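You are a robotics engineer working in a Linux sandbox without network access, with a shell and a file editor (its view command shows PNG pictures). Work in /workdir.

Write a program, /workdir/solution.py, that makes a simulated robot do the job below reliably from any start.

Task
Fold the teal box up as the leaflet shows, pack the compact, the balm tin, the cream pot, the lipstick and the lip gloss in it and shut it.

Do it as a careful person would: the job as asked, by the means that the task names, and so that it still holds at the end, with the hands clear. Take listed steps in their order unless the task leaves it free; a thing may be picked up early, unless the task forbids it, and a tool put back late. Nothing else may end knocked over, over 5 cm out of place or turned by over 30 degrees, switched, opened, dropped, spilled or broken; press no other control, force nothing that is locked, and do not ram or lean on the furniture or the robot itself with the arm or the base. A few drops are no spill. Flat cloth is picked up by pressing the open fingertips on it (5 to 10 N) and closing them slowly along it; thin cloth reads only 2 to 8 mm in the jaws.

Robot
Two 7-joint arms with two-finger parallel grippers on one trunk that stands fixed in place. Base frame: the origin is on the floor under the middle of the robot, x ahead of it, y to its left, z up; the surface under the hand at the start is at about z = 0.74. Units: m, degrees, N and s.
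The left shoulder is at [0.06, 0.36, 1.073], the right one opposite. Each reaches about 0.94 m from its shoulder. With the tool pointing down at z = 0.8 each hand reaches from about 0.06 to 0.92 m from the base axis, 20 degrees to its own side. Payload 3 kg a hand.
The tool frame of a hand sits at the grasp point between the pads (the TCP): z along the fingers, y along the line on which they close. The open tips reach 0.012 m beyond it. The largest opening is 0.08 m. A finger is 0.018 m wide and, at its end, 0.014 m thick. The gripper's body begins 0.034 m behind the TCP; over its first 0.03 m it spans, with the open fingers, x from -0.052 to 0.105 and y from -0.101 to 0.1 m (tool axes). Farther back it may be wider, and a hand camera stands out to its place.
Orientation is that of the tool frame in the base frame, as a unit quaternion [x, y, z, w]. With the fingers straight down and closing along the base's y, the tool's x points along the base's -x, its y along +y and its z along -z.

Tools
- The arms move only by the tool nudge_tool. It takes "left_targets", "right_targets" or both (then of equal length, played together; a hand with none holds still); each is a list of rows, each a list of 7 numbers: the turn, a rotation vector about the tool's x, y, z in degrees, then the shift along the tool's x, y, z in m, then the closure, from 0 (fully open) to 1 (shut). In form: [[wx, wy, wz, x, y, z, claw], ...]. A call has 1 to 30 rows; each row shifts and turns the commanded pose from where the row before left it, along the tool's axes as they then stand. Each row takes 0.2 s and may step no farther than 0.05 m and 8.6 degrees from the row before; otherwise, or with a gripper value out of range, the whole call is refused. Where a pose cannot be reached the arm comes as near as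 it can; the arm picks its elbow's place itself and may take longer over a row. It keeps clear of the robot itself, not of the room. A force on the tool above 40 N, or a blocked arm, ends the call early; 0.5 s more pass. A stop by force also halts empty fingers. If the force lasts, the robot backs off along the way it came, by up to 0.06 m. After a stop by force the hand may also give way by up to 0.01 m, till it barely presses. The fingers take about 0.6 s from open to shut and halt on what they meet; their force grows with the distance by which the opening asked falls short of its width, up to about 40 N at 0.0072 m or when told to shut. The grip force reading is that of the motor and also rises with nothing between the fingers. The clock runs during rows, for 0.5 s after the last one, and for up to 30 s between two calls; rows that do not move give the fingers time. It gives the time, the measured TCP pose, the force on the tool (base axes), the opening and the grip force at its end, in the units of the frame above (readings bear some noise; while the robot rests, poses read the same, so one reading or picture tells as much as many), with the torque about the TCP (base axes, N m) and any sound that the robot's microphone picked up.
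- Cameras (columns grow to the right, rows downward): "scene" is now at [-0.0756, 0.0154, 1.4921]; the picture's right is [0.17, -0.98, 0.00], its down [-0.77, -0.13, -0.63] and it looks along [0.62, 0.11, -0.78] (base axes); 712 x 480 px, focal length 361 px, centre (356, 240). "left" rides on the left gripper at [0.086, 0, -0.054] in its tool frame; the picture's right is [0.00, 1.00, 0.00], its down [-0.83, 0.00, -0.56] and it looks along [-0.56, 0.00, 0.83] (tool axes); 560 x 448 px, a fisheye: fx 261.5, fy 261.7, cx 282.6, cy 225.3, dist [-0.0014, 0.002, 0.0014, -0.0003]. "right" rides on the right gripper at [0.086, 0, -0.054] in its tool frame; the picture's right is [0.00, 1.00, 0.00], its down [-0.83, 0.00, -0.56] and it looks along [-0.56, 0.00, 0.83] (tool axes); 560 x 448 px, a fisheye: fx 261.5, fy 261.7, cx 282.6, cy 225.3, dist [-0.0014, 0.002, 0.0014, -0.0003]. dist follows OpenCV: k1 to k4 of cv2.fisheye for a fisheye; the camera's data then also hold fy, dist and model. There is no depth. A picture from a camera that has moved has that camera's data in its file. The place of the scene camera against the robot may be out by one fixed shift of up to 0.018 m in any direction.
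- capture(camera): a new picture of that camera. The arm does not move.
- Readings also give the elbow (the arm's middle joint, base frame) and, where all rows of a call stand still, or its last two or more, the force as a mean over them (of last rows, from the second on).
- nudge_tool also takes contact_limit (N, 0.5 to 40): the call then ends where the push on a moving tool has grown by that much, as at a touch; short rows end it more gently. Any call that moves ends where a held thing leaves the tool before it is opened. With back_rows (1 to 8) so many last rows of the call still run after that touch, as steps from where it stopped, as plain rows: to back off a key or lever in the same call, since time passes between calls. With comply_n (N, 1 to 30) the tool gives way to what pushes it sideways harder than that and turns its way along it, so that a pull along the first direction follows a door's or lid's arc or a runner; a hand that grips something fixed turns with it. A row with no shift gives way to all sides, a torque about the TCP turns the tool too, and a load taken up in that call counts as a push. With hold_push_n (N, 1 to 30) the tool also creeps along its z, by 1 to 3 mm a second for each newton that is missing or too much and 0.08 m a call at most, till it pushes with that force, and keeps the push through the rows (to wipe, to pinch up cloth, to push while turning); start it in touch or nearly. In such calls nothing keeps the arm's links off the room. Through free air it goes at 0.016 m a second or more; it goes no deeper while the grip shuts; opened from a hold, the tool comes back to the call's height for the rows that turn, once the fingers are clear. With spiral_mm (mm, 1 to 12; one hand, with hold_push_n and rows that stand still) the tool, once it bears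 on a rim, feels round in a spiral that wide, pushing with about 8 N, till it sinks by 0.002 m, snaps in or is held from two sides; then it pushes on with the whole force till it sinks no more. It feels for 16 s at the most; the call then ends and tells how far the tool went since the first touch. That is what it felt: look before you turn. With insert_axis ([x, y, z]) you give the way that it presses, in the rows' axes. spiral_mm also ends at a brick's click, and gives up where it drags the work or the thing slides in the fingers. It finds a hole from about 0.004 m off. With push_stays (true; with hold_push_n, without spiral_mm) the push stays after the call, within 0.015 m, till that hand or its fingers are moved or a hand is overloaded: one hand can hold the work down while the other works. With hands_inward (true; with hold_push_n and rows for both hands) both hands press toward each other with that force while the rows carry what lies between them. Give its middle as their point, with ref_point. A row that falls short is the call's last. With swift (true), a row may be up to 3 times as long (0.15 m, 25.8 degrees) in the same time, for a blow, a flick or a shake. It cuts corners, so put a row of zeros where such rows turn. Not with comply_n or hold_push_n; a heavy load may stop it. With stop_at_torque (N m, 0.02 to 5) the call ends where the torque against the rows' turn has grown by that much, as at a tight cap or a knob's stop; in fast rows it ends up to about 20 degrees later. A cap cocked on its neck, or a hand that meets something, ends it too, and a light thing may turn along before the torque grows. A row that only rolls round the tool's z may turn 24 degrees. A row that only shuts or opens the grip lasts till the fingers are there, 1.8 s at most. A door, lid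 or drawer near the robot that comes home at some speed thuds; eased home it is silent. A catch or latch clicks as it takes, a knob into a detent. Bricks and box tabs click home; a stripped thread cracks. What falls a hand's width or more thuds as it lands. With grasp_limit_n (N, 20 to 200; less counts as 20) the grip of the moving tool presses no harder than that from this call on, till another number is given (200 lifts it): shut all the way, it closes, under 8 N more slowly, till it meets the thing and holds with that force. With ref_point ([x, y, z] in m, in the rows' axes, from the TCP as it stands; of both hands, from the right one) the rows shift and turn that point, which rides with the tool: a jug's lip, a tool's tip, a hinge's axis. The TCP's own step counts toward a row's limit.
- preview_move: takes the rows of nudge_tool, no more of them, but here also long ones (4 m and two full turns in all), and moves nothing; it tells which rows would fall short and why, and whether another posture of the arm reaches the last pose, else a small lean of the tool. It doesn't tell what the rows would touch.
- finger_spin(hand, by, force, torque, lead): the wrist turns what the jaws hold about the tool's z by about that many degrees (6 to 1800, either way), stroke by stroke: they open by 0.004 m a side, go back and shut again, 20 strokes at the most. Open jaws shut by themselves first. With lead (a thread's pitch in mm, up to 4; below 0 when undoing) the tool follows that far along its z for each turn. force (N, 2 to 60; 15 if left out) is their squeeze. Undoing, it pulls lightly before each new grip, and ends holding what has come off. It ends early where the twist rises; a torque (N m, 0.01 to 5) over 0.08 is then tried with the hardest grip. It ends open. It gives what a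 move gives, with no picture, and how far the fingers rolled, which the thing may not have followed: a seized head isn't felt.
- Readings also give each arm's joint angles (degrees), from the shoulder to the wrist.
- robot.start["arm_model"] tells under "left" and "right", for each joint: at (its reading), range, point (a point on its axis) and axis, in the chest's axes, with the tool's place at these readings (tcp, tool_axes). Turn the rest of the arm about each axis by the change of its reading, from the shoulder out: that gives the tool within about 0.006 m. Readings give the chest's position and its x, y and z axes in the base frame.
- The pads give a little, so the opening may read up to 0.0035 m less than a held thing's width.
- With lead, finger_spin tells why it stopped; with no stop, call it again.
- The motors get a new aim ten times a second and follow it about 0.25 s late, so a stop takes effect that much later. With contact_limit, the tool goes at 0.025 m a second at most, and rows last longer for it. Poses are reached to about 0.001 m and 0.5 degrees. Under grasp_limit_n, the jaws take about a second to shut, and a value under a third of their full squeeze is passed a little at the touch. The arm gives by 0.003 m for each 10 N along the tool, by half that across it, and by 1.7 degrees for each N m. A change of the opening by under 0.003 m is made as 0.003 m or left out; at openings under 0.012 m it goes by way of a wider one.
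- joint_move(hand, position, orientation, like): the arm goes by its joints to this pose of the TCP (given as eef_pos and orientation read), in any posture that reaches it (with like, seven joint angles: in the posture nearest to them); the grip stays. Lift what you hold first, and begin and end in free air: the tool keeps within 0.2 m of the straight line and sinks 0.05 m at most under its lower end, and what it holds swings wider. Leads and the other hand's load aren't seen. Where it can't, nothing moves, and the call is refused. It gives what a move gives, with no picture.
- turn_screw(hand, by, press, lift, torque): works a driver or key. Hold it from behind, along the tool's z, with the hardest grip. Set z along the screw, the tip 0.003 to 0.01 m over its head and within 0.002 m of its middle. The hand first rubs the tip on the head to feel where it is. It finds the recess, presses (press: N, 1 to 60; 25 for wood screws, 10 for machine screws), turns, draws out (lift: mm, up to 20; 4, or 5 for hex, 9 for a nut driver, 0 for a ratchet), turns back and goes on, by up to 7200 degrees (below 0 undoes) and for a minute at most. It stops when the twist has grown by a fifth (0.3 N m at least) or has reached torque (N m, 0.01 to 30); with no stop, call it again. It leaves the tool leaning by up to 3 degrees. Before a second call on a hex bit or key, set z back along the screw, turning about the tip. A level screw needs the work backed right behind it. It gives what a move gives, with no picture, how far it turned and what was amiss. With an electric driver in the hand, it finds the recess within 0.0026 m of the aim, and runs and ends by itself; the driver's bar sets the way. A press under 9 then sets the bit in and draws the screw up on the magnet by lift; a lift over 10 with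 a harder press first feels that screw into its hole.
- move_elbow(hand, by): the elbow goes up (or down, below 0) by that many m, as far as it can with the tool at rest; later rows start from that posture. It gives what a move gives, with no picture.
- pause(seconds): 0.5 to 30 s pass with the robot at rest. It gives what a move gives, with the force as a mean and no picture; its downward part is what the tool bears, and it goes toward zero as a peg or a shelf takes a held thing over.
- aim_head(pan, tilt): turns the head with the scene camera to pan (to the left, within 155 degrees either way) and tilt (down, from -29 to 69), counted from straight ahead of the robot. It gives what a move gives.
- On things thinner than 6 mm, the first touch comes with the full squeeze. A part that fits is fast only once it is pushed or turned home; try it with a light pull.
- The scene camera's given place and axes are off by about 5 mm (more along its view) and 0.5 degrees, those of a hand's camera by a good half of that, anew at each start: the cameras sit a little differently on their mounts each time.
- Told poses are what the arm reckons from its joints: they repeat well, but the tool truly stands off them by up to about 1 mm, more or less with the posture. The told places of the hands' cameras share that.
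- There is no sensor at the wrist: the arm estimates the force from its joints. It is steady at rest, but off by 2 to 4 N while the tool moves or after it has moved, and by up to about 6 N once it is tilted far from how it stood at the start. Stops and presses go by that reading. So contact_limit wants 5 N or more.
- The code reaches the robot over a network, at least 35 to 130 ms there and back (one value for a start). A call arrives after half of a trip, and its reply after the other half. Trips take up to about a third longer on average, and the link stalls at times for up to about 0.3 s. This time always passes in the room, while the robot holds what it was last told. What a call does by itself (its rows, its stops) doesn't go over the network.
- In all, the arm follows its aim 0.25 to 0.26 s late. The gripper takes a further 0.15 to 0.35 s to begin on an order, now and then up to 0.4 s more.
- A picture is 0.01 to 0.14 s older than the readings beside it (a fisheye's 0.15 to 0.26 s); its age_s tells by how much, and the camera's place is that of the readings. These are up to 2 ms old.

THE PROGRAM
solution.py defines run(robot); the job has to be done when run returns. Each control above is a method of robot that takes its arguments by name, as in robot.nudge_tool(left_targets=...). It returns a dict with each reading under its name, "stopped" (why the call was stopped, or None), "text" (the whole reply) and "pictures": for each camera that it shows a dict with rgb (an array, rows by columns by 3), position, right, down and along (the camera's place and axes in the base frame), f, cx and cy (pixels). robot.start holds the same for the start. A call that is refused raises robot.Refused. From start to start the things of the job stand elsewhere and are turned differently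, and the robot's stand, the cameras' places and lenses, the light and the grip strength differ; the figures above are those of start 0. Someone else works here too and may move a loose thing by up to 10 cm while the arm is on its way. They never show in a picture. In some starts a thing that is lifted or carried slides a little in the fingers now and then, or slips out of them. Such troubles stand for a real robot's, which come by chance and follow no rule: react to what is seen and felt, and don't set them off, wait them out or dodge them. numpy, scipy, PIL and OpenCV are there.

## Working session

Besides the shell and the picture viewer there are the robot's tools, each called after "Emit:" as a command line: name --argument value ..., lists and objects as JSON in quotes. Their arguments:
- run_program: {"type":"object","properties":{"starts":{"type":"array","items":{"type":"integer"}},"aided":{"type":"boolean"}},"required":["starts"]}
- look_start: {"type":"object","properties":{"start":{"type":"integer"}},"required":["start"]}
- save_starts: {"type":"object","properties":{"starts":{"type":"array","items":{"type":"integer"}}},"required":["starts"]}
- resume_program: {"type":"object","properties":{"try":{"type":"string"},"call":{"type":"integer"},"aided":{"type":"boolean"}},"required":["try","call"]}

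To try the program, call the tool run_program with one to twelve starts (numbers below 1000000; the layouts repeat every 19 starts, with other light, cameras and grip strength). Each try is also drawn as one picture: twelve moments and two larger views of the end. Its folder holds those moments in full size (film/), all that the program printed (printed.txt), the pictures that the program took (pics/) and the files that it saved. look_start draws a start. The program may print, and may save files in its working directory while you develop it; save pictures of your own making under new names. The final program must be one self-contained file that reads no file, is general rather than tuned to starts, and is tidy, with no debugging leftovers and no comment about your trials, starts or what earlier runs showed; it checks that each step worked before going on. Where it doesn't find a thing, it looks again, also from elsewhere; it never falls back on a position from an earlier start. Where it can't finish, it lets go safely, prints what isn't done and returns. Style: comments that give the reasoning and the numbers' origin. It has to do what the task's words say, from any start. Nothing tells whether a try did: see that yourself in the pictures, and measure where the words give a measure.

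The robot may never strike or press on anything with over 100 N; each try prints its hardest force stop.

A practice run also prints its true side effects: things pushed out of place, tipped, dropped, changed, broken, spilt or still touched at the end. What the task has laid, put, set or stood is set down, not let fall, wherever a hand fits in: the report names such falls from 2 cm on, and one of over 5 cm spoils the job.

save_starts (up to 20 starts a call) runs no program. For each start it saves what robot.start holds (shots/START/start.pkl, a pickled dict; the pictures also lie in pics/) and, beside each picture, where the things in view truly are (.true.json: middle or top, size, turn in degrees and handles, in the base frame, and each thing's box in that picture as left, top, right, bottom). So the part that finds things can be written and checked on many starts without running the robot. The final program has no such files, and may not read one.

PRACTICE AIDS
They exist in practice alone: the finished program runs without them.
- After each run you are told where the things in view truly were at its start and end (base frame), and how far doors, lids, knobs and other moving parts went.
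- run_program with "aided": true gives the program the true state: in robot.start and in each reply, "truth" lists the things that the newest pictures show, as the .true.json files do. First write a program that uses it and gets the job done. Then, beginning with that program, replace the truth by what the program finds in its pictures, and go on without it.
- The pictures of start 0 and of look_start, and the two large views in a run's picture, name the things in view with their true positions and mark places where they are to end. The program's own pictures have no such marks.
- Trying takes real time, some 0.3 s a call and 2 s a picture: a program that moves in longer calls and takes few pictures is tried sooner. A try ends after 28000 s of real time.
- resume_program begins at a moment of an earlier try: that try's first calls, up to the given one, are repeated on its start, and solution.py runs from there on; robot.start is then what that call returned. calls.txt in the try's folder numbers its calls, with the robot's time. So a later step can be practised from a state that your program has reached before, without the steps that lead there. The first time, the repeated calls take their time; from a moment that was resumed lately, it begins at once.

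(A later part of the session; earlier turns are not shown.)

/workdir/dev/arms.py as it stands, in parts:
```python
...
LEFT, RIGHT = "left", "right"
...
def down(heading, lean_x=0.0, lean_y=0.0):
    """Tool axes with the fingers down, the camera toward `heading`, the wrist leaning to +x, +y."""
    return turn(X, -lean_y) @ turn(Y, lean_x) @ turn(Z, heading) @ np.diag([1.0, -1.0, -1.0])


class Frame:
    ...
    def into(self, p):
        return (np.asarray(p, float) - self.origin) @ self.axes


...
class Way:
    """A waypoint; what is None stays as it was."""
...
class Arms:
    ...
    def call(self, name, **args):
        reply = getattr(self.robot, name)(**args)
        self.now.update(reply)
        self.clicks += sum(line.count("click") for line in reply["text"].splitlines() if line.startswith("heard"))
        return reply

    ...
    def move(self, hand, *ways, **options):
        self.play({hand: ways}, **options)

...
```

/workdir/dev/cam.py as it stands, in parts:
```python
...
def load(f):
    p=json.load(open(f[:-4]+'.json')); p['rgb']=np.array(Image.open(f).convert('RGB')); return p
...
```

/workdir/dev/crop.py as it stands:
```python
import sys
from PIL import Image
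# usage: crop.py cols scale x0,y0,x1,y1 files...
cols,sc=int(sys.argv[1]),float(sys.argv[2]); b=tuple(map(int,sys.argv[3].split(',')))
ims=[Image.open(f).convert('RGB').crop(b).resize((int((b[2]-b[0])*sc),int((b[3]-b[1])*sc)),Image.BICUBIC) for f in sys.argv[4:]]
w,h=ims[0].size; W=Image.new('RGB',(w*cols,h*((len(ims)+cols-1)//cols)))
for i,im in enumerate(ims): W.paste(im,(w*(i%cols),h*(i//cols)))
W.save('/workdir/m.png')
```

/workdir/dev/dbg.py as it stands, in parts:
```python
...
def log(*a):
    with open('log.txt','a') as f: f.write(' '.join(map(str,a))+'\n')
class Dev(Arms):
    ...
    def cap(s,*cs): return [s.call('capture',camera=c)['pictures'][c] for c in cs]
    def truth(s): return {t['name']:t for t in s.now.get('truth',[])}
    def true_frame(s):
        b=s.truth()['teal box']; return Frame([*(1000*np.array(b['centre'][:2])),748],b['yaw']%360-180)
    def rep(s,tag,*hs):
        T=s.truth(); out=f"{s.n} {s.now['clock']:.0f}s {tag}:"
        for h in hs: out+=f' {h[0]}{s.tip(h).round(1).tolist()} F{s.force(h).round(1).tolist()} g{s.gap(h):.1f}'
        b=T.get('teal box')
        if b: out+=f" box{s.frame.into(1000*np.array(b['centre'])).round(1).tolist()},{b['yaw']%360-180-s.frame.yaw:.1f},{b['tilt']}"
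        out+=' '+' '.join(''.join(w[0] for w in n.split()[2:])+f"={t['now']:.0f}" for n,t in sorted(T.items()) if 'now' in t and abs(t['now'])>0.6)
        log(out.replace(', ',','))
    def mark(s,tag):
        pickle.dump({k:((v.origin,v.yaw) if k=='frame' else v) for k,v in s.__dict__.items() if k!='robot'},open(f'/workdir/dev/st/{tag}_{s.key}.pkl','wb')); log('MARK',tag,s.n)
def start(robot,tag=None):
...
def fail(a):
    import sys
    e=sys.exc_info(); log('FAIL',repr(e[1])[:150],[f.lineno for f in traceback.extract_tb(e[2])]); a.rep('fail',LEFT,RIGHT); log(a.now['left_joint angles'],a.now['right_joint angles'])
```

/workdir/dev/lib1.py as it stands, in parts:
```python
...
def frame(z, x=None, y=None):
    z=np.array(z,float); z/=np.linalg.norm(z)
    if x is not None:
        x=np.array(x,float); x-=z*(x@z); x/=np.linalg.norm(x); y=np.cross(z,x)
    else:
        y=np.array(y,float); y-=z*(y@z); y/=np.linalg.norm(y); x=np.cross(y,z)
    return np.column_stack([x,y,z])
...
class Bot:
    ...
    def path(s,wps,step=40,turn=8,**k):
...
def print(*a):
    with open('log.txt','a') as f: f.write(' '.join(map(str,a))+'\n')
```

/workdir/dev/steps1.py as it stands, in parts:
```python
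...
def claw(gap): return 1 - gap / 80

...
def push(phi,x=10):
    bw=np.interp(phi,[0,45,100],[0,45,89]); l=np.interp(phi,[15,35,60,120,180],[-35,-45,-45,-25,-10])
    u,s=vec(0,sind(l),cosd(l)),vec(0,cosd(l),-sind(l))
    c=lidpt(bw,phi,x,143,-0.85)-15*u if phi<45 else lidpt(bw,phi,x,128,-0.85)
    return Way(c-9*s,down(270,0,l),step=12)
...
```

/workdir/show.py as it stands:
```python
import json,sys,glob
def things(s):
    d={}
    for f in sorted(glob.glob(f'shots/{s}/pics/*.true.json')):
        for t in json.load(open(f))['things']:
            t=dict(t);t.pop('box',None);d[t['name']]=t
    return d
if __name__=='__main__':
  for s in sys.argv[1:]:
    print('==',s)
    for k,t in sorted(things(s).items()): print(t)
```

Emit:
resume_program --try "029_start6" --call 120 --aided true

```text
start 6: the program ran to its end; ended at 427 s after 25 calls; force stops 0; side effects: none; picture: runs/031_start6/film.png
truly, at the start (base frame, m): teal box middle [0.638, -0.144, 0.749], turned -180.0 degrees; compact middle [0.734, 0.107, 0.757], turned -66.0 degrees; teal box inside top [0.638, -0.145, 0.75], turned -180.0 degrees; balm tin middle [0.85, 0.175, 0.749], turned -155.0 degrees; cream pot middle [0.644, 0.188, 0.76], turned -36.0 degrees; lipstick middle [0.771, 0.266, 0.758], turned 73.0 degrees; lip gloss middle [0.509, 0.221, 0.757], turned 168.0 degrees; kit board middle [0.63, -0.155, 0.744], turned -90.0 degrees; teal box back wall middle [0.638, -0.244, 0.749], turned to -0.0 degrees (shut 90.0, open 0.0); teal box left side middle [0.765, -0.144, 0.749], turned to 0.0 degrees (shut 90.0, open 0.0); teal box front wall middle [0.638, -0.043, 0.749], turned to -0.0 degrees (shut 90.0, open 0.0); teal box wall top middle [0.638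, -0.014, 0.749], turned to -0.0 degrees (shut 90.0, open 0.0); teal box left back ear middle [0.765, -0.243, 0.749], turned to 0.0 degrees (shut 90.0, open 0.0); teal box right side middle [0.511, -0.144, 0.749], turned to 0.0 degrees (shut 90.0, open 0.0); teal box left front ear middle [0.765, -0.042, 0.749], turned to -0.0 degrees (shut 90.0, open 0.0); teal box inner wall middle [0.638, 0.013, 0.749], turned to -0.0 degrees (shut 90.0, open 0.0)
truly, at the end (base frame, m): teal box middle [0.522, 0.071, 0.749], turned 178.0 degrees; compact middle [0.735, 0.107, 0.757], turned -66.0 degrees; teal box inside top [0.522, 0.07, 0.75], turned 178.0 degrees; balm tin middle [0.85, 0.175, 0.749], turned -155.0 degrees; cream pot middle [0.645, 0.188, 0.76], turned -36.0 degrees; lipstick middle [0.772, 0.266, 0.758], turned 73.0 degrees; lip gloss middle [0.51, 0.22, 0.757], turned 168.0 degrees; teal box lid flap middle [0.515, -0.119, 0.919], turned to 53.4 degrees (shut 90.0, open 0.0); teal box lid middle [0.516, -0.084, 0.841], turned to 13.6 degrees (shut 90.0, open 0.0); kit board middle [0.631, -0.155, 0.744], turned -90.0 degrees; teal box left lid wing middle [0.61, -0.074, 0.855], turned to 101.1 degrees (shut 90.0, open 0.0); teal box right lid wing middle [0.423, -0.067, 0.855], turned to 102.1 degrees (shut 90.0, open 0.0); teal box back wall middle [0.518, -0.023, 0.766], turned to 40.7 degrees (shut 90.0, open 0.0); teal box left back ear middle [0.592, -0.006, 0.775], turned to 86.2 degrees (shut 90.0, open 0.0); teal box right back ear middle [0.445, 0.0, 0.775], turned to 86.2 degrees (shut 90.0, open 0.0); teal box left side middle [0.623, 0.067, 0.775], turned to 89.2 degrees (shut 90.0, open 0.0)
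truly, parts that move: teal box back wall turns from 90 (shut) to 0 (open) degrees: -0 at the start, -0.3 to 89.5 on the way, 40.7 at the end; teal box left side turns from 90 (shut) to 0 (open) degrees: 0 at the start, 0 to 89.8 on the way, 89.2 at the end; teal box front wall turns from 90 (shut) to 0 (open) degrees: -0 at the start, -0 to 90.1 on the way, 89.5 at the end; teal box wall top turns from 90 (shut) to 0 (open) degrees: -0 at the start, -0 to 88.7 on the way, 88.7 at the end; teal box left back ear turns from 90 (shut) to 0 (open) degrees: 0 at the start, 0 to 89.6 on the way, 86.2 at the end; teal box right side turns from 90 (shut) to 0 (open) degrees: 0 at the start, 0 to 90.3 on the way, 89.2 at the end; teal box left front ear turns from 90 (shut) to 0 (open) degrees: -0 at the start, -0 to -0 on the way, -0 at the end; teal box inner wall turns from 90 (shut) to 0 (open) degrees: -0 at the start, -0 to 105.2 on the way, 90.5 at the end
```

```bash
cd /workdir && cut -c1-200 runs/031_start6/log.txt | sed 's/ fw=90 iw=9[01]//; s/ wt=89//; s/ rfe=90//'
```

```text
3 368s tuck held: r[-0.5,-270.8,32.9] F[-0.1,-1.4,0.3] g0.0 box[0.0,0.0,1.0],0.0,0 lbe=84 llw=103 ls=90 lf=102 rbe=84 rlw=102 rs=90
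4 370s tuck rest: box[0.0,0.0,1.0],0.0,0 lbe=84 llw=103 ls=90 lf=53 rbe=84 rlw=102 rs=90
7 376s pin: l[-20.2,70.3,57.8] F[-2.6,0.1,16.5] g0.0 box[0.0,0.0,1.0],0.0,0 llw=103 ls=90 lf=53 rbe=84 rs=90
MARK tuck 7
8 380s wing: r[91.6,-206.6,27.3] F[1.9,0.1,2.6] g1.8 box[0.0,0.0,1.0],0.0,0 lbe=84 llw=101 ls=90 lf=53 rs=90
11 391s up: r[91.6,-79.9,137.4] F[1.1,-2.9,3.0] g1.8 l[-19.7,70.9,57.4] F[1.1,0.3,15.8] g0.0 box[-0.0,1.0,1.0],0.0,0 lbe=89 llw=101 l=-10 lf=53 rs=89
12 394s rest: box[-0.0,1.0,1.0],0.0,0 llw=101 ls=89 lf=53 rs=89
MARK back 12
13 397s under: r[9.6,-261.6,32.0] F[0.8,0.4,1.6] g0.0 box[0.0,0.0,1.0],0.0,0 llw=101 lf=53 rlw=102 rs=89
16 406s 120: r[9.8,-19.8,158.6] F[0.3,-1.6,1.8] g0.0 l[-19.6,70.9,57.0] F[-0.3,-0.5,13.9] g0.0 box[0.0,0.0,1.0],0.0,0 llw=101 l=29 lf=53 rlw=102 rs=89
21 418s 165: r[9.6,39.1,82.3] F[-1.7,0.3,0.8] g0.0 box[-0.8,166.1,1.0],0.0,0 bw=71 lbe=88 llw=101 l=21 lf=54 rbe=88 rlw=102
24 424s backed: r[-0.5,-84.0,30.7] F[0.9,-1.3,1.4] g80.1 box[-0.8,166.1,1.0],0.0,0 bw=41 llw=101 l=14 lf=53 rlw=102
MARK backed 24
   ! 25 nudge_tool left hand out of reach, approached as far as the arm can: row 6 (row 6: the arm would meet the other arm; short by 0.043 m and 0.0 degrees)
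FAIL Halted('out of reach') [282, 125, 122]
25 427s fail: l[0.1,50.2,199.0] F[0.6,-0.7,0.7] g50.0 r[-0.3,-84.0,30.8] F[0.2,0.1,0.5] g80.1 box[-0.8,166.1,1.0],0.0,0 bw=41 lbe=86 llw=101 ls=89 l=14 lf=53 rbe=86 rlw=102
[24.9, 18.8, 17.6, 111.7, -7.3, 50.7, 44.0] [-1.4, 24.7, 17.6, 136.3, 71.0, 27.6, -140.2]
```

```bash
cd /workdir && cp dev/x.py dev/x_close.py
cat dev/lay.py; python dev/lay.py | cut -c1-260; ls shots shots/0 shots/0/pics; python -c "
import json;d=json.load(open('shots/6/pics/000_scene.true.json'))
for t in (d if isinstance(d,list) else d['things']): print(json.dumps(t)[:230])" | head -9
```

```text
import sys; sys.path.insert(0,'/workdir')
from show import things
import numpy as np, pickle
for s in range(19):
    T=things(s); b=T['teal box']; c=np.array(b['centre']); a=np.radians(b['yaw']-180); B=np.array([[np.cos(a),-np.sin(a)],[np.sin(a),np.cos(a)]])
    f=lambda n: (B.T@(np.array(T[n]['centre'])-c)[:2]*1000).round().astype(int).tolist() if n in T else None
    st=pickle.load(open(f'/workdir/shots/{s}/start.pkl','rb'))
    print(s,c.tolist(),b['yaw']%360-180,'brd',f('kit board'),*[str(f(n)).replace(' ','') for n in ('compact','balm tin','cream pot','lipstick','lip gloss')],[k for k in T if not k.startswith('teal box') and k not in ('compact','balm tin','cream pot','lipstick','lip gloss','kit board')], np.round(st['right_eef_pos'],2),np.round(st['left_eef_pos'],2))
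0 [0.538, -0.044, 0.749] 0.0 brd [-8, -11] [-36,365] [58,318] [60,403] [-8,228] [-147,213] [] [ 0.59 -0.03  1.05] [0.38 0.37 1.04]
1 [0.588, -0.044, 0.749] 0.0 brd [-8, -11] [126,237] [59,343] [-47,388] [-5,260] [-131,301] [] [ 0.6  -0.12  1.  ] [0.49 0.49 1.06]
2 [0.438, -0.194, 0.749] 0.0 brd [-8, -11] [169,255] [150,406] [-98,259] [-40,326] [-177,261] ['flat box leaflet'] [ 0.61 -0.22  1.03] [0.5  0.27 1.09]
3 [0.483, -0.13, 0.749] 1.0 brd [-8, -11] [166,249] [175,398] [29,390] [99,240] [-136,247] ['flat box leaflet'] [ 0.58 -0.14  0.99] [0.47 0.34 1.01]
4 [0.488, -0.144, 0.749] 0.0 brd [-8, -11] [-8,350] [122,366] [175,271] [-20,263] [-155,246] ['flat box leaflet', 'teal t-shirt'] [ 0.6  -0.18  1.05] [0.55 0.37 1.02]
5 [0.391, -0.217, 0.749] 2.0 brd [39, 11] [126,243] [-5,272] [84,393] [238,401] [-75,400] ['teal t-shirt', 'flat box leaflet'] [ 0.58 -0.26  1.02] [0.62 0.31 1.  ]
6 [0.638, -0.144, 0.749] 0.0 brd [-8, -11] [96,251] [212,319] [6,332] [133,410] [-129,365] [] [ 0.66 -0.15  1.08] [0.56 0.4  0.98]
7 [0.438, -0.144, 0.749] 0.0 brd [-8, -11] [117,404] [-12,357] [154,250] [-27,236] [-128,315] ['flat box leaflet'] [ 0.62 -0.12  1.08] [0.44 0.28 1.03]
8 [0.488, -0.094, 0.749] 0.0 brd [-8, -11] [-37,388] [104,287] [216,285] [-10,233] [-148,200] [] [ 0.51 -0.09  1.04] [0.45 0.28 1.04]
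9 [0.488, -0.044, 0.749] 0.0 brd [-8, -11] [-32,397] [-44,286] [128,228] [-17,207] [-138,247] [] [ 0.56 -0.02  0.99] [0.53 0.41 1.08]
10 [0.488, -0.244, 0.749] 0.0 brd [-8, -11] [-11,273] [134,380] [211,281] [-49,384] [-123,319] ['teal t-shirt'] [ 0.53 -0.28  1.08] [0.57 0.22 1.04]
11 [0.485, -0.183, 0.749] -1.0 brd [-8, -11] [144,398] [54,376] [102,217] [-66,229] [-121,348] ['flat box leaflet'] [ 0.56 -0.15  1.02] [0.52 0.33 1.  ]
12 [0.538, -0.244, 0.749] 0.0 brd [-8, -11] [85,377] [12,410] [-14,227] [-28,317] [-167,311] ['flat box leaflet'] [ 0.63 -0.25  1.03] [0.58 0.26 1.02]
13 [0.507, -0.12, 0.749] 11.0 brd [25, 10] [94,326] [262,388] [173,415] [227,282] [-40,380] [] [ 0.48 -0.06  1.02] [0.48 0.36 1.02]
14 [0.489, -0.077, 0.749] 0.0 brd [-8, -11] [-45,368] [34,380] [126,288] [64,217] [-126,259] ['teal t-shirt'] [ 0.41 -0.05  1.06] [0.5  0.39 0.99]
15 [0.634, -0.166, 0.749] -12.0 brd [-17, 59] [-76,453] [-60,234] [23,372] [145,373] [-180,194] [] [ 0.61 -0.19  0.98] [0.45 0.26 1.  ]
16 [0.635, -0.137, 0.749] 0.0 brd [-7, -12] [25,313] [138,404] [173,267] [-92,281] [-127,377] [] [ 0.66 -0.11  1.04] [0.55 0.4  1.05]
17 [0.638, -0.144, 0.749] 0.0 brd [-8, -11] [-29,392] [184,291] [48,371] [26,264] [-177,268] [] [ 0.64 -0.24  1.05] [0.47 0.32 1.01]
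18 [0.638, -0.144, 0.749] 0.0 brd [-8, -11] [124,236] [125,419] [183,324] [-39,367] [-147,348] ['flat box leaflet'] [ 0.67 -0.19  1.03] [0.57 0.34 1.04]
shots:
0
1
10
11
12
13
14
15
16
17
18
2
3
4
5
6
7
8
9

shots/0:
pics
start.pkl

shots/0/pics:
000_left.json
000_left.png
000_left.true.json
000_right.json
000_right.png
000_right.true.json
000_scene.json
000_scene.png
000_scene.true.json
{"name": "teal box", "centre": [0.638, -0.144, 0.749], "size": [0.202, 0.149, 0.002], "yaw": -180.0, "tilt": 0, "foot_top_z": [0.748, 0.75], "box": [358, 203, 414, 253]}
{"name": "compact", "centre": [0.734, 0.107, 0.757], "size": [0.054, 0.054, 0.018], "yaw": -66.0, "tilt": 0, "foot_top_z": [0.748, 0.766], "box": [293, 197, 315, 215]}
{"name": "teal box inside", "top": [0.638, -0.145, 0.75], "size": [0.176, 0.116], "yaw": -180.0}
{"name": "balm tin", "centre": [0.85, 0.175, 0.749], "size": [0.05, 0.05, 0.019], "yaw": -155.0, "tilt": 0, "foot_top_z": [0.74, 0.759], "box": [279, 179, 294, 192]}
{"name": "cream pot", "centre": [0.644, 0.188, 0.76], "size": [0.044, 0.044, 0.024], "yaw": -36.0, "tilt": 0, "foot_top_z": [0.748, 0.772], "box": [268, 219, 284, 234]}
{"name": "lipstick", "centre": [0.771, 0.266, 0.758], "size": [0.074, 0.021, 0.021], "yaw": 73.0, "tilt": 0, "foot_top_z": [0.748, 0.769], "box": [244, 194, 268, 206]}
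{"name": "lip gloss", "centre": [0.509, 0.221, 0.757], "size": [0.096, 0.018, 0.018], "yaw": 168.0, "tilt": 0, "foot_top_z": [0.748, 0.766], "box": [250, 248, 268, 279]}
{"name": "kit board", "centre": [0.63, -0.155, 0.744], "size": [0.88, 0.34, 0.008], "yaw": -90.0, "tilt": 0, "foot_top_z": [0.74, 0.748], "box": [234, 188, 551, 282]}
{"name": "teal box back wall", "centre": [0.638, -0.244, 0.749], "moves": "turns", "axis": [-1.0, 0.0, 0.0], "pivot": [0.638, -0.218, 0.749], "now": -0.0, "shut_open": [90.0, 0.0], "box": [404, 203, 432, 251]}
```

```bash
cd /workdir && cat > /tmp/l.py <<'E'
import sys; sys.path.insert(0,'/workdir')
from show import things
import numpy as np
N=('compact','balm tin','cream pot','lipstick','lip gloss')
S=set()
for s in range(19):
    T=things(s)
    print(s,*[f"{np.hypot(T[n]['centre'][0]-.06,T[n]['centre'][1]-.36)*1000:.0f}/{T[n]['foot_top_z'][0]*1000-740:.0f}/t{T[n]['tilt']}" if n in T else '-' for n in N], T.get('flat box leaflet',{}).get('centre',''),T.get('flat box leaflet',{}).get('yaw',''))
    for n in N:
        if n in T: S.add((n,tuple(T[n]['size'])))
    if 'flat box leaflet' in T: L=T['flat box leaflet']
print(S,L)
E
python /tmp/l.py; python dev/crop.py 4 0.7 0,0,560,448 shots/{0,2,3,5,6,8,10,13,15,16,17,18}/pics/000_left.png
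```

```text
0 444/8/t0 543/8/t0 538/8/t0 502/8/t0 382/8/t0  
1 675/8/t0 590/8/t0 481/8/t0 542/8/t0 410/8/t0  
2 623/0/t11 548/8/t0 407/8/t0 408/8/t0 355/8/t0 [0.802, -0.098, 0.873] -82.0
3 632/0/t16 598/-3/t15 456/8/t0 574/8/t0 374/8/t0 [0.823, -0.128, 0.873] -89.0
4 447/8/t0 567/8/t0 646/-3/t15 474/8/t0 376/8/t0 [0.801, -0.141, 0.873] -82.0
5 556/8/t0 439/8/t0 440/8/t0 580/0/t12 302/8/t0 [0.777, -0.137, 0.873] -75.0
6 720/8/t0 811/0/t0 609/8/t0 717/8/t0 470/8/t0  
7 505/8/t0 394/8/t0 590/8/t0 442/8/t0 313/8/t0 [0.749, -0.144, 0.873] -87.0
8 397/8/t0 558/8/t0 666/0/t0 473/8/t0 378/8/t0  
9 396/8/t0 402/8/t0 583/8/t0 456/8/t0 330/8/t0  
10 532/8/t0 605/8/t0 716/0/t0 438/8/t0 417/8/t0  
11 595/8/t0 514/8/t0 624/8/t0 479/8/t0 365/8/t0 [0.821, -0.158, 0.873] -107.0
12 607/8/t0 527/8/t0 598/8/t0 534/8/t0 427/8/t0 [0.851, -0.202, 0.873] -86.0
13 498/8/t0 632/8/t0 539/8/t0 636/8/t0 354/8/t0  
14 390/8/t0 466/8/t0 575/8/t0 540/8/t0 351/8/t0  
15 598/8/t0 632/8/t0 694/8/t0 816/0/t0 530/8/t0  
16 628/8/t0 719/8/t0 783/-1/t16 529/8/t0 464/8/t0  
17 560/8/t0 791/-2/t11 640/8/t0 650/8/t0 465/8/t0  
18 751/8/t0 708/8/t0 782/-1/t12 556/8/t0 458/8/t0 [0.931, -0.179, 0.873] -87.0
{('compact', (0.054, 0.054, 0.018)), ('balm tin', (0.05, 0.05, 0.019)), ('lipstick', (0.074, 0.021, 0.021)), ('cream pot', (0.044, 0.044, 0.024)), ('lip gloss', (0.096, 0.018, 0.018))} {'name': 'flat box leaflet', 'centre': [0.931, -0.179, 0.873], 'size': [0.42, 0.193, 0.265], 'yaw': -87.0, 'tilt': 0, 'foot_top_z': [0.74, 1.005]}
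```

View /workdir/m.png

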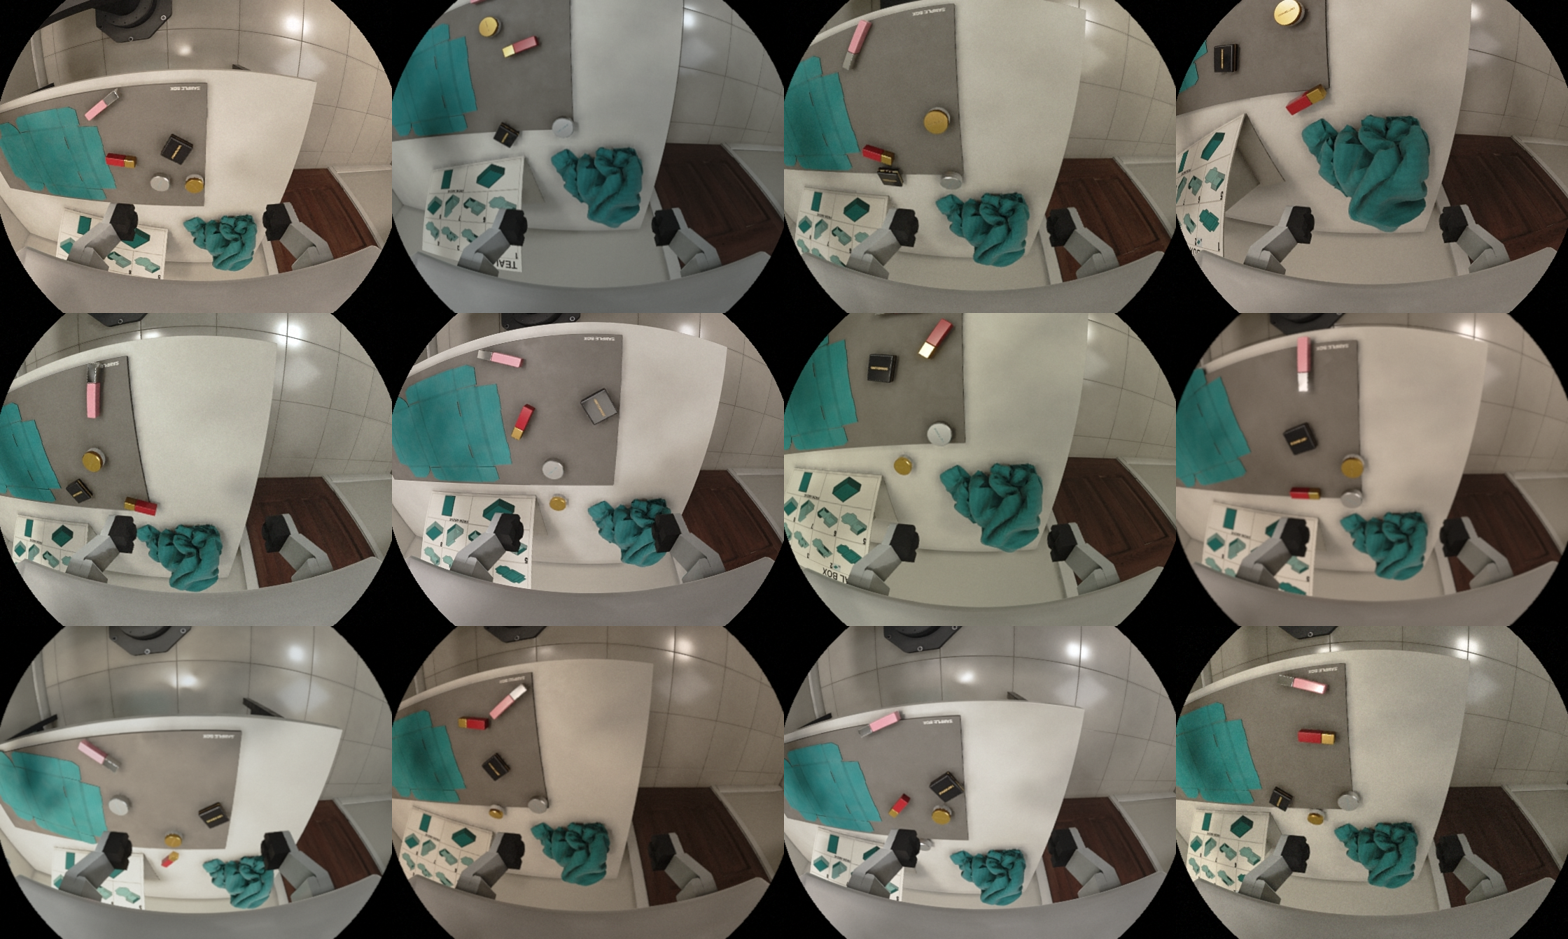

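```bash
cd /workdir && nproc && cat > dev/pack_opt.py <<'E'
import numpy as np, sys
from scipy.optimize import minimize
from multiprocessing import Pool
# item: (half along closing, half across, radius)
IT={'compact':(27,27,0),'tin':(0,0,25),'pot':(0,0,22),'stick':(10.5,37,0),'gloss':(9,48,0)}
def rect(c,a,hu,hv,r=0):
    u=np.array([np.cos(a),np.sin(a)]); v=np.array([-u[1],u[0]])
    return (c,u,v,hu,hv,r,c+np.array([[1,1],[1,-1],[-1,-1],[-1,1]])*[hu,hv]@np.array([u,v]))
def sd(R,P):
    d=np.abs((P-R[0])@np.array([R[1],R[2]]).T)-[R[3],R[4]]
    return np.linalg.norm(np.maximum(d,0),axis=1)+np.minimum(d.max(1),0)
def dist(A,B):
    sep=max(abs((A[0]-B[0])@n)-sum(R[3]*abs(R[1]@n)+R[4]*abs(R[2]@n) for R in (A,B)) for n in (A[1],A[2],B[1],B[2]))
    return (min(sd(A,B[6]).min(),sd(B,A[6]).min()) if sep>0 else sep)-A[5]-B[5]
EARS=[rect(np.array([s*72,-75.]),0,28,4) for s in (1,-1)]
def margins(p,order):
    out=[]; done=[]
    for k,n in enumerate(order):
        c=p[3*k:3*k+2]; a=p[3*k+2]/40; hu,hv,r=IT[n]; R=rect(c,a,hu,hv,r); w=hu+r
        out+=[*(90-np.abs(R[6][:,0])-r),*(65-R[6][:,1]-r),*(R[6][:,1]-r+71)]
        for s in (1,-1):
            F=rect(c+s*R[1]*(w+8.5),a,8.5,9); G=rect(c+s*R[1]*(w+14.5),a,14.5,10.5)
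            out+=[dist(F,D) for D in done]+[*(100-np.abs(G[6][:,0])),*(69.4-G[6][:,1]),*(F[6][:,1]+80)]+[dist(G,E) for E in EARS]
        S=rect(c,a,101,20); out+=[*(S[6][:,1]+135)]
        out+=[dist(R,D) for D in done]; done.append(R)
    return np.array(out)
def go(arg):
    seed,order=arg; g=np.random.default_rng(seed)
    p=np.r_[np.c_[g.uniform(-60,60,5),g.uniform(-45,45,5),g.uniform(0,125,5)].ravel(),0]
    r=minimize(lambda p:-p[-1],p,jac=lambda p:-np.eye(16)[-1],constraints={'type':'ineq','fun':lambda p:margins(p,order)-p[-1]},method='SLSQP',options={'maxiter':40})
    return margins(r.x,order).min(),r.x
if __name__=='__main__':
    order=list(IT)
    with Pool() as P: res=sorted(P.map(go,[(s,order) for s in range(160)]),key=lambda t:-t[0])
    for m,x in res[:8]: print(round(m,1),[(round(x[3*k]),round(x[3*k+1]),round(np.degrees(x[3*k+2]/40))%180) for k in range(5)])
E
OMP_NUM_THREADS=1 timeout 550 python dev/pack_opt.py
```

```text
2
5.9 [(36, 30, 4), (52, -34, 51), (-43, 37, 0), (-53, -27, 170), (-5, -16, 2)]
5.6 [(-3, -31, 163), (-5, 30, 27), (54, -32, 51), (51, 26, 135), (-55, 4, 174)]
5.2 [(-11, -26, 99), (-2, 35, 13), (49, -43, 41), (54, 22, 172), (-56, 11, 3)]
5.0 [(38, -37, 177), (46, 22, 141), (-40, -27, 106), (-55, 23, 150), (-9, 11, 7)]
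4.8 [(7, -30, 114), (60, -11, 117), (43, 38, 168), (-54, -18, 38), (-30, 25, 81)]
4.5 [(39, -34, 167), (42, 24, 23), (-25, 39, 8), (-21, -28, 163), (-57, 1, 6)]
4.4 [(27, -40, 0), (4, 26, 22), (-44, -40, 19), (-55, 24, 0), (57, 13, 26)]
4.1 [(30, -40, 0), (54, 16, 128), (-46, 32, 153), (-39, -25, 80), (2, 25, 127)]
```

```bash
cd /workdir
cat > dev/x.py <<'E'

def where(a,n):
    t=a.truth()[n]; return a.frame.into(1000*np.array(t['centre'])),t['yaw']-a.frame.yaw,1000*np.array(t['size']),t['tilt']
def run(robot):
    a = start(robot,'back'); h=LEFT
    try:
        a.move(RIGHT,Way([80,-330,200],down(270,0,-20),1.0))
        a.move(h,Way([-20,85,70],step=5),Way([0,240,140],down(90)))
        for n,(px,py,pa) in (('compact',(36,30,4)),('balm tin',(52,-34,51)),('cream pot',(-43,37,0)),('lipstick',(-53,-27,-10)),('lip gloss',(-5,-16,2))):
            a.cap(h); c,yaw,size,_=where(a,n); w=size[1]; z=c[2]-size[2]/2+6.5
            if n=='balm tin':
                ax=down(180,-14); a.move(h,Way([c[0],c[1],80],ax,claw(w+20)),Way([c[0],c[1],z+3],step=15),Way(claw=1.0)); a.rep('far',h)
                a.move(h,Way([c[0],c[1],45],step=12),Way([120,180,45],step=30),Way([120,180,16],step=8),Way(claw=claw(w+20)),Way([120,180,90],down(180))); a.cap(h)
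                c,yaw,size,_=where(a,n); log(c); z=6.5
            hd=141 if 'tin' in n else 90 if 'pot' in n else (yaw-45)%(90 if n=='compact' else 180)+45
            a.move(h,Way([c[0],c[1],90],down(hd),claw(w+20))); a.cap(h); a.move(h,Way([c[0],c[1],z],step=15),Way(claw=1.0)); a.rep(n,h)
            a.move(h,Way([c[0],c[1],72],step=15)); a.call('pause',seconds=1); a.rep('lifted',h); a.cap(h); a.frame=a.true_frame()
            a.move(h,Way([px,py,72],down(90+pa),step=30),Way([px,py,30],step=15),Way([px,py,8.7],step=4)); a.rep('set',h)
            a.move(h,Way(claw=claw(w+7)),Way([px,py,30],step=8),Way([px,py,110])); log([(k,where(a,k)) for k in (n,) if k in a.truth()])
        a.cap(h); a.frame=a.true_frame()
        a.move(LEFT,Way([-20,80,90],down(90,0,40),1.0),Way([-20,70,65]),Way([-20,70,55],step=1.5)); a.mark('packed')
        w=push(15); a.move(RIGHT,Way([60,-330,200],down(270,0,-20),1.0),Way(w.at+[0,-50,30],w.axes),w)
        a.move(RIGHT,*[push(p) for p in range(20,121,5)]); a.rep('120',RIGHT,LEFT); a.cap('scene')
        a.move(LEFT,Way([-20,85,70],step=5),Way([-20,240,130],down(90)),Way([0,260,200],down(180),claw(50))); a.rep('left off',RIGHT)
        for p0 in (125,140,155):
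            a.move(RIGHT,*[push(p) for p in range(p0,p0+11,5)]); a.rep(str(p0+10),RIGHT)
        a.mark('165')
    except Exception: fail(a)
E
cat dev/arms.py dev/dbg.py dev/steps1.py dev/x.py > solution.py
```

```text
(no output)
```

Emit:
resume_program --try "031_start6" --call 132 --aided true

```text
start 6: the program ran to its end; ended at 414 s after 12 calls; force stops 0; side effects: none; picture: runs/032_start6/film.png
truly, at the start (base frame, m): teal box middle [0.638, -0.144, 0.749], turned -180.0 degrees; compact middle [0.734, 0.107, 0.757], turned -66.0 degrees; teal box inside top [0.638, -0.145, 0.75], turned -180.0 degrees; balm tin middle [0.85, 0.175, 0.749], turned -155.0 degrees; cream pot middle [0.644, 0.188, 0.76], turned -36.0 degrees; lipstick middle [0.771, 0.266, 0.758], turned 73.0 degrees; lip gloss middle [0.509, 0.221, 0.757], turned 168.0 degrees; kit board middle [0.63, -0.155, 0.744], turned -90.0 degrees; teal box back wall middle [0.638, -0.244, 0.749], turned to -0.0 degrees (shut 90.0, open 0.0); teal box left side middle [0.765, -0.144, 0.749], turned to 0.0 degrees (shut 90.0, open 0.0); teal box front wall middle [0.638, -0.043, 0.749], turned to -0.0 degrees (shut 90.0, open 0.0); teal box wall top middle [0.638, -0.014, 0.749], turned to -0.0 degrees (shut 90.0, open 0.0); teal box left back ear middle [0.765, -0.243, 0.749], turned to 0.0 degrees (shut 90.0, open 0.0); teal box right side middle [0.511, -0.144, 0.749], turned to 0.0 degrees (shut 90.0, open 0.0); teal box left front ear middle [0.765, -0.042, 0.749], turned to -0.0 degrees (shut 90.0, open 0.0); teal box inner wall middle [0.638, 0.013, 0.749], turned to -0.0 degrees (shut 90.0, open 0.0)
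truly, at the end (base frame, m): teal box middle [0.517, -0.095, 0.749], turned 178.0 degrees; compact middle [0.554, -0.067, 0.759], turned -88.0 degrees; teal box inside top [0.517, -0.096, 0.75], turned 178.0 degrees; balm tin middle [0.85, 0.175, 0.749], turned -155.0 degrees; cream pot middle [0.645, 0.188, 0.76], turned -36.0 degrees; lipstick middle [0.772, 0.266, 0.758], turned 73.0 degrees; lip gloss middle [0.51, 0.22, 0.757], turned 168.0 degrees; teal box wall top middle [0.519, -0.022, 0.801], turned to 88.7 degrees (shut 90.0, open 0.0); teal box inner wall middle [0.519, -0.025, 0.776], turned to 90.5 degrees (shut 90.0, open 0.0); teal box front wall middle [0.519, -0.02, 0.775], turned to 89.5 degrees (shut 90.0, open 0.0); teal box left side middle [0.618, -0.098, 0.775], turned to 89.2 degrees (shut 90.0, open 0.0); teal box left back ear middle [0.588, -0.172, 0.775], turned to 84.9 degrees (shut 90.0, open 0.0); teal box lid flap middle [0.507, -0.339, 0.868], turned to 53.0 degrees (shut 90.0, open 0.0); teal box right side middle [0.415, -0.091, 0.775], turned to 89.2 degrees (shut 90.0, open 0.0); teal box back wall middle [0.513, -0.191, 0.762], turned to 30.9 degrees (shut 90.0, open 0.0); kit board middle [0.631, -0.155, 0.744], turned -90.0 degrees
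truly, parts that move: teal box back wall turns from 90 (shut) to 0 (open) degrees: -0 at the start, -0.1 to 83.1 on the way, 30.9 at the end; teal box left side turns from 90 (shut) to 0 (open) degrees: 0 at the start, 0 to 89.2 on the way, 89.2 at the end; teal box front wall turns from 90 (shut) to 0 (open) degrees: -0 at the start, -0 to 89.5 on the way, 89.5 at the end; teal box wall top turns from 90 (shut) to 0 (open) degrees: -0 at the start, -0 to 88.7 on the way, 88.7 at the end; teal box left back ear turns from 90 (shut) to 0 (open) degrees: 0 at the start, 0 to 89.2 on the way, 84.9 at the end; teal box right side turns from 90 (shut) to 0 (open) degrees: 0 at the start, 0 to 90.2 on the way, 89.2 at the end; teal box left front ear turns from 90 (shut) to 0 (open) degrees: -0 at the start, -0 to -0 on the way, -0 at the end; teal box inner wall turns from 90 (shut) to 0 (open) degrees: -0 at the start, -0 to 90.5 on the way, 90.5 at the end
```

```bash
cd /workdir && cut -c1-200 runs/032_start6/log.txt | sed 's/ fw=90 iw=9[01]//; s/ wt=89//; s/ rfe=90//'
```

```text
18 404s compact: l[210.8,209.9,2.4] F[0.2,-0.3,-0.3] g53.2 box[-0.0,1.0,1.0],0.0,0 lbe=85 llw=101 ls=89 l=-1 lf=53 rlw=102
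20 407s lifted: l[210.6,209.5,68.1] F[0.3,-0.6,-0.6] g53.2 box[-0.0,1.0,1.0],0.0,0 lbe=85 llw=101 ls=89 l=-1 lf=53 rlw=102
22 412s set: l[36.5,29.7,9.7] F[-2.0,0.7,9.9] g52.8 box[0.0,0.0,1.0],0.0,0 bw=31 lbe=85 ls=89 lf=53 rbe=85 rs=89
[('compact', (array([36.03517419, 28.27483371, 11.        ]), -86.0, array([54., 54., 18.]), 0))]
FAIL KeyError('balm tin') [273, 266]
24 414s fail: l[35.8,31.1,106.5] F[0.5,0.0,0.3] g60.9 r[80.4,-329.7,199.2] F[-0.8,0.6,-0.1] g0.0 box[0.0,-1.0,1.0],0.0,0 bw=31 lbe=85 llw=101 ls=89 l=-1 lf=53 rbe=85 rs=89
[25.2, 33.8, 16.9, 103.7, -13.2, 44.6, -39.5] [-10.5, 7.7, -2.2, 126.4, 25.4, 52.5, -117.8]
```

```bash
cd /workdir && python - <<'E'
s=open('dev/x.py').read()
s=s.replace("""        a.move(RIGHT,Way([80,-330""","""        a.aims[LEFT]=(a.aims[LEFT][0]-3.8*Z,a.aims[LEFT][1])
        a.move(RIGHT,Way([80,-330""")
s=s.replace("a.cap(h); c,yaw,size,_=where(a,n); w=","a.move(h,Way([130,280,200],down(180))); a.cap(h); c,yaw,size,_=where(a,n); w=")
open('dev/x.py','w').write(s)
E
cat dev/arms.py dev/dbg.py dev/steps1.py dev/x.py > solution.py
```

```text
(no output)
```

Emit:
resume_program --try "031_start6" --call 132 --aided true

```text
start 6: the program ran to its end; ended at 524 s after 65 calls; force stops 0; side effects: sample pot broken; flat box lid is still touched; picture: runs/033_start6/film.png
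truly, at the start (base frame, m): teal box middle [0.638, -0.144, 0.749], turned -180.0 degrees; compact middle [0.734, 0.107, 0.757], turned -66.0 degrees; teal box inside top [0.638, -0.145, 0.75], turned -180.0 degrees; balm tin middle [0.85, 0.175, 0.749], turned -155.0 degrees; cream pot middle [0.644, 0.188, 0.76], turned -36.0 degrees; lipstick middle [0.771, 0.266, 0.758], turned 73.0 degrees; lip gloss middle [0.509, 0.221, 0.757], turned 168.0 degrees; kit board middle [0.63, -0.155, 0.744], turned -90.0 degrees; teal box back wall middle [0.638, -0.244, 0.749], turned to -0.0 degrees (shut 90.0, open 0.0); teal box left side middle [0.765, -0.144, 0.749], turned to 0.0 degrees (shut 90.0, open 0.0); teal box front wall middle [0.638, -0.043, 0.749], turned to -0.0 degrees (shut 90.0, open 0.0); teal box wall top middle [0.638, -0.014, 0.749], turned to -0.0 degrees (shut 90.0, open 0.0); teal box left back ear middle [0.765, -0.243, 0.749], turned to 0.0 degrees (shut 90.0, open 0.0); teal box right side middle [0.511, -0.144, 0.749], turned to 0.0 degrees (shut 90.0, open 0.0); teal box left front ear middle [0.765, -0.042, 0.749], turned to -0.0 degrees (shut 90.0, open 0.0); teal box inner wall middle [0.638, 0.013, 0.749], turned to -0.0 degrees (shut 90.0, open 0.0)
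truly, at the end (base frame, m): teal box middle [0.517, -0.094, 0.749], turned 178.0 degrees; compact middle [0.556, -0.064, 0.759], turned -88.0 degrees; teal box inside top [0.517, -0.095, 0.75], turned 178.0 degrees; balm tin middle [0.567, -0.128, 0.759], turned -155.0 degrees; cream pot middle [0.475, -0.055, 0.762], turned -35.0 degrees; lipstick middle [0.463, -0.118, 0.76], turned 78.0 degrees; lip gloss middle [0.512, -0.108, 0.759], turned 90.0 degrees; teal box lid middle [0.517, -0.1, 0.819], turned to 75.3 degrees (shut 90.0, open 0.0); teal box lid flap middle [0.52, -0.014, 0.822], turned to 53.0 degrees (shut 90.0, open 0.0); teal box wall top middle [0.52, -0.022, 0.801], turned to 88.7 degrees (shut 90.0, open 0.0); teal box inner wall middle [0.519, -0.025, 0.776], turned to 90.5 degrees (shut 90.0, open 0.0); teal box front wall middle [0.52, -0.019, 0.775], turned to 89.5 degrees (shut 90.0, open 0.0); teal box left lid wing middle [0.611, -0.094, 0.8], turned to 101.1 degrees (shut 90.0, open 0.0); teal box right lid wing middle [0.424, -0.088, 0.8], turned to 102.1 degrees (shut 90.0, open 0.0); teal box left side middle [0.619, -0.097, 0.775], turned to 89.2 degrees (shut 90.0, open 0.0); teal box back wall middle [0.515, -0.169, 0.775], turned to 90.4 degrees (shut 90.0, open 0.0)
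truly, parts that move: teal box back wall turns from 90 (shut) to 0 (open) degrees: -0 at the start, -0 to 90.5 on the way, 90.4 at the end; teal box left side turns from 90 (shut) to 0 (open) degrees: 0 at the start, 0 to 89.2 on the way, 89.2 at the end; teal box front wall turns from 90 (shut) to 0 (open) degrees: -0 at the start, -0 to 90.1 on the way, 89.5 at the end; teal box wall top turns from 90 (shut) to 0 (open) degrees: -0 at the start, -0 to 88.7 on the way, 88.7 at the end; teal box left back ear turns from 90 (shut) to 0 (open) degrees: 0 at the start, 0 to 90 on the way, 90 at the end; teal box right side turns from 90 (shut) to 0 (open) degrees: 0 at the start, 0 to 89.2 on the way, 89.2 at the end; teal box left front ear turns from 90 (shut) to 0 (open) degrees: -0 at the start, -0 to 89.7 on the way, 89.6 at the end; teal box inner wall turns from 90 (shut) to 0 (open) degrees: -0 at the start, -0 to 90.5 on the way, 90.5 at the end
```

```bash
cd /workdir && cut -c1-200 runs/033_start6/log.txt | sed 's/ fw=90 iw=9[01]//; s/ wt=89//; s/ rfe=90//'
```

```text
19 407s compact: l[210.4,209.6,6.1] F[-0.1,-0.0,0.0] g53.2 box[-0.0,1.0,1.0],0.0,0 lfe=90 llw=101 ls=89 l=-1 lf=53 rlw=102
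21 410s lifted: l[210.8,209.8,71.4] F[0.6,0.1,-0.1] g53.2 box[-0.0,1.0,1.0],0.0,0 lfe=90 llw=101 ls=89 l=-1 lf=53 rlw=102
23 415s set: l[34.9,30.6,8.1] F[-0.3,0.7,0.6] g53.2 box[0.0,0.0,1.0],0.0,0 bw=31 lbe=85 lfe=90 ls=89 rs=89
[('compact', (array([37.96415685, 30.34341435, 11.        ]), -87.0, array([54., 54., 18.]), 0))]
27 424s far: l[323.7,279.9,0.4] F[-0.1,-1.3,0.3] g48.6 box[0.0,0.0,1.0],0.0,0 bw=31 lbe=85 lfe=90 llw=101 l=-1 lf=53 rlw=102
[118.78154196 180.25522264   9.        ]
32 434s balm tin: l[118.7,180.4,6.4] F[-0.7,-0.5,0.0] g49.0 box[0.0,0.0,1.0],0.0,0 lfe=90 llw=101 ls=89 l=-1 lf=53
34 437s lifted: l[119.1,180.4,72.2] F[0.2,-0.4,-0.3] g49.0 box[0.0,0.0,1.0],0.0,0 lfe=90 llw=101 ls=89 l=-1 lf=53
36 441s set: l[50.7,-33.7,8.4] F[0.0,-0.7,0.0] g49.0 box[0.0,0.0,1.0],0.0,0 bw=31 lbe=85 lfe=90 ls=89 rbe=85
[('balm tin', (array([ 50.19163291, -33.26860361,  11.        ]), -153.0, array([50., 50., 19.]), 0))]
   ! 42 nudge_tool heard: crack
42 452s cream pot: l[117.9,286.3,7.0] F[1.2,-1.1,0.3] g32.5 box[0.0,0.0,1.0],0.0,0 lbe=85 lfe=90 llw=101 ls=89 l=-1 lf=53 rlw=102
44 456s lifted: l[118.2,286.4,72.6] F[0.8,-1.3,-0.9] g32.5 box[0.0,0.0,1.0],0.0,0 lbe=85 lfe=90 llw=101 ls=89 l=-1 lf=53 rlw=102
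46 460s set: l[-43.9,37.5,9.2] F[0.5,-1.7,-0.5] g32.5 box[0.0,0.0,1.0],0.0,0 bw=31 lbe=85 lfe=90 ls=89 lf=53 rbe=85 rs=89
[('cream pot', (array([-44.33488593,  37.4755639 ,  14.        ]), -34.0, array([44., 44., 24.]), 0))]
52 472s lipstick: l[242.9,368.4,6.3] F[-0.2,-0.3,-0.3] g20.3 box[0.0,0.0,1.0],0.0,0 bw=31 fw=90 lbe=85 lfe=90 llw=101 ls=89 l=-1 lf=53 rbe=85 rlw=102
54 475s lifted: l[242.9,368.7,72.1] F[-0.3,-0.3,-0.7] g20.3 box[0.0,0.0,1.0],0.0,0 bw=31 lbe=85 lfe=90 llw=101 ls=89 l=-1 lf=53 rbe=85 rlw=102
56 480s set: l[-54.2,-26.2,8.7] F[0.0,-0.1,-0.1] g20.3 box[0.0,0.0,1.0],0.0,0 bw=31 lbe=85 lfe=90 ls=89 l=-1 lf=53 rbe=85 rlw=102 rs=89
[('lipstick', (array([-54.12890757, -25.90485217,  12.        ]), 80.0, array([74., 21., 21.]), 0))]
62 490s lip gloss: l[-17.8,314.7,7.3] F[-1.4,-0.8,0.7] g17.1 box[0.0,0.0,1.0],0.0,0 bw=31 lbe=85 lfe=90 llw=101 l=-1 lf=53 rlw=102 rs=89
64 494s lifted: l[-17.6,314.4,72.8] F[0.1,-0.8,-0.5] g17.1 box[0.0,0.0,1.0],0.0,0 bw=31 lbe=85 lfe=90 llw=101 l=-1 lf=53 rlw=102 rs=89
66 498s set: l[-5.5,-15.2,9.5] F[0.1,0.0,3.8] g17.1 box[0.0,-1.0,1.0],0.0,0 bw=31 lbe=85 lfe=90 ls=89 lf=53 rbe=85 rs=89
[('lip gloss', (array([ -5.47285251, -15.20025939,  11.        ]), 92.0, array([96., 18., 18.]), 0))]
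MARK packed 69
72 516s 120: r[9.8,-20.7,159.0] F[-0.3,-1.3,1.4] g0.0 l[-20.0,70.8,57.8] F[-1.4,-1.2,5.3] g0.0 box[0.0,0.0,1.0],0.0,0 lfe=90 llw=101 l=29 lf=53 rlw=102 rs=89
74 521s left off: r[9.6,-20.8,158.7] F[0.4,-0.7,0.9] g0.0 box[0.0,0.0,1.0],0.0,0 bw=90 lbe=90 llw=101 ls=89 l=29 lf=53 rbe=90 rlw=102
75 522s 135: r[9.9,6.1,139.1] F[1.3,-2.0,1.1] g0.0 box[-0.0,1.0,1.0],0.0,0 bw=90 llw=101 ls=89 l=44 lf=53 rlw=102
76 523s 150: r[9.8,26.3,112.9] F[0.2,-0.2,1.4] g0.0 box[-0.0,1.0,1.0],0.0,0 lfe=90 llw=101 ls=89 l=60 lf=53 rlw=102
77 524s 165: r[9.6,38.5,83.0] F[-0.4,-0.4,2.3] g0.0 box[-0.0,1.0,1.0],0.0,0 lfe=90 llw=101 ls=89 l=75 lf=53 rlw=102
MARK 165 77
```

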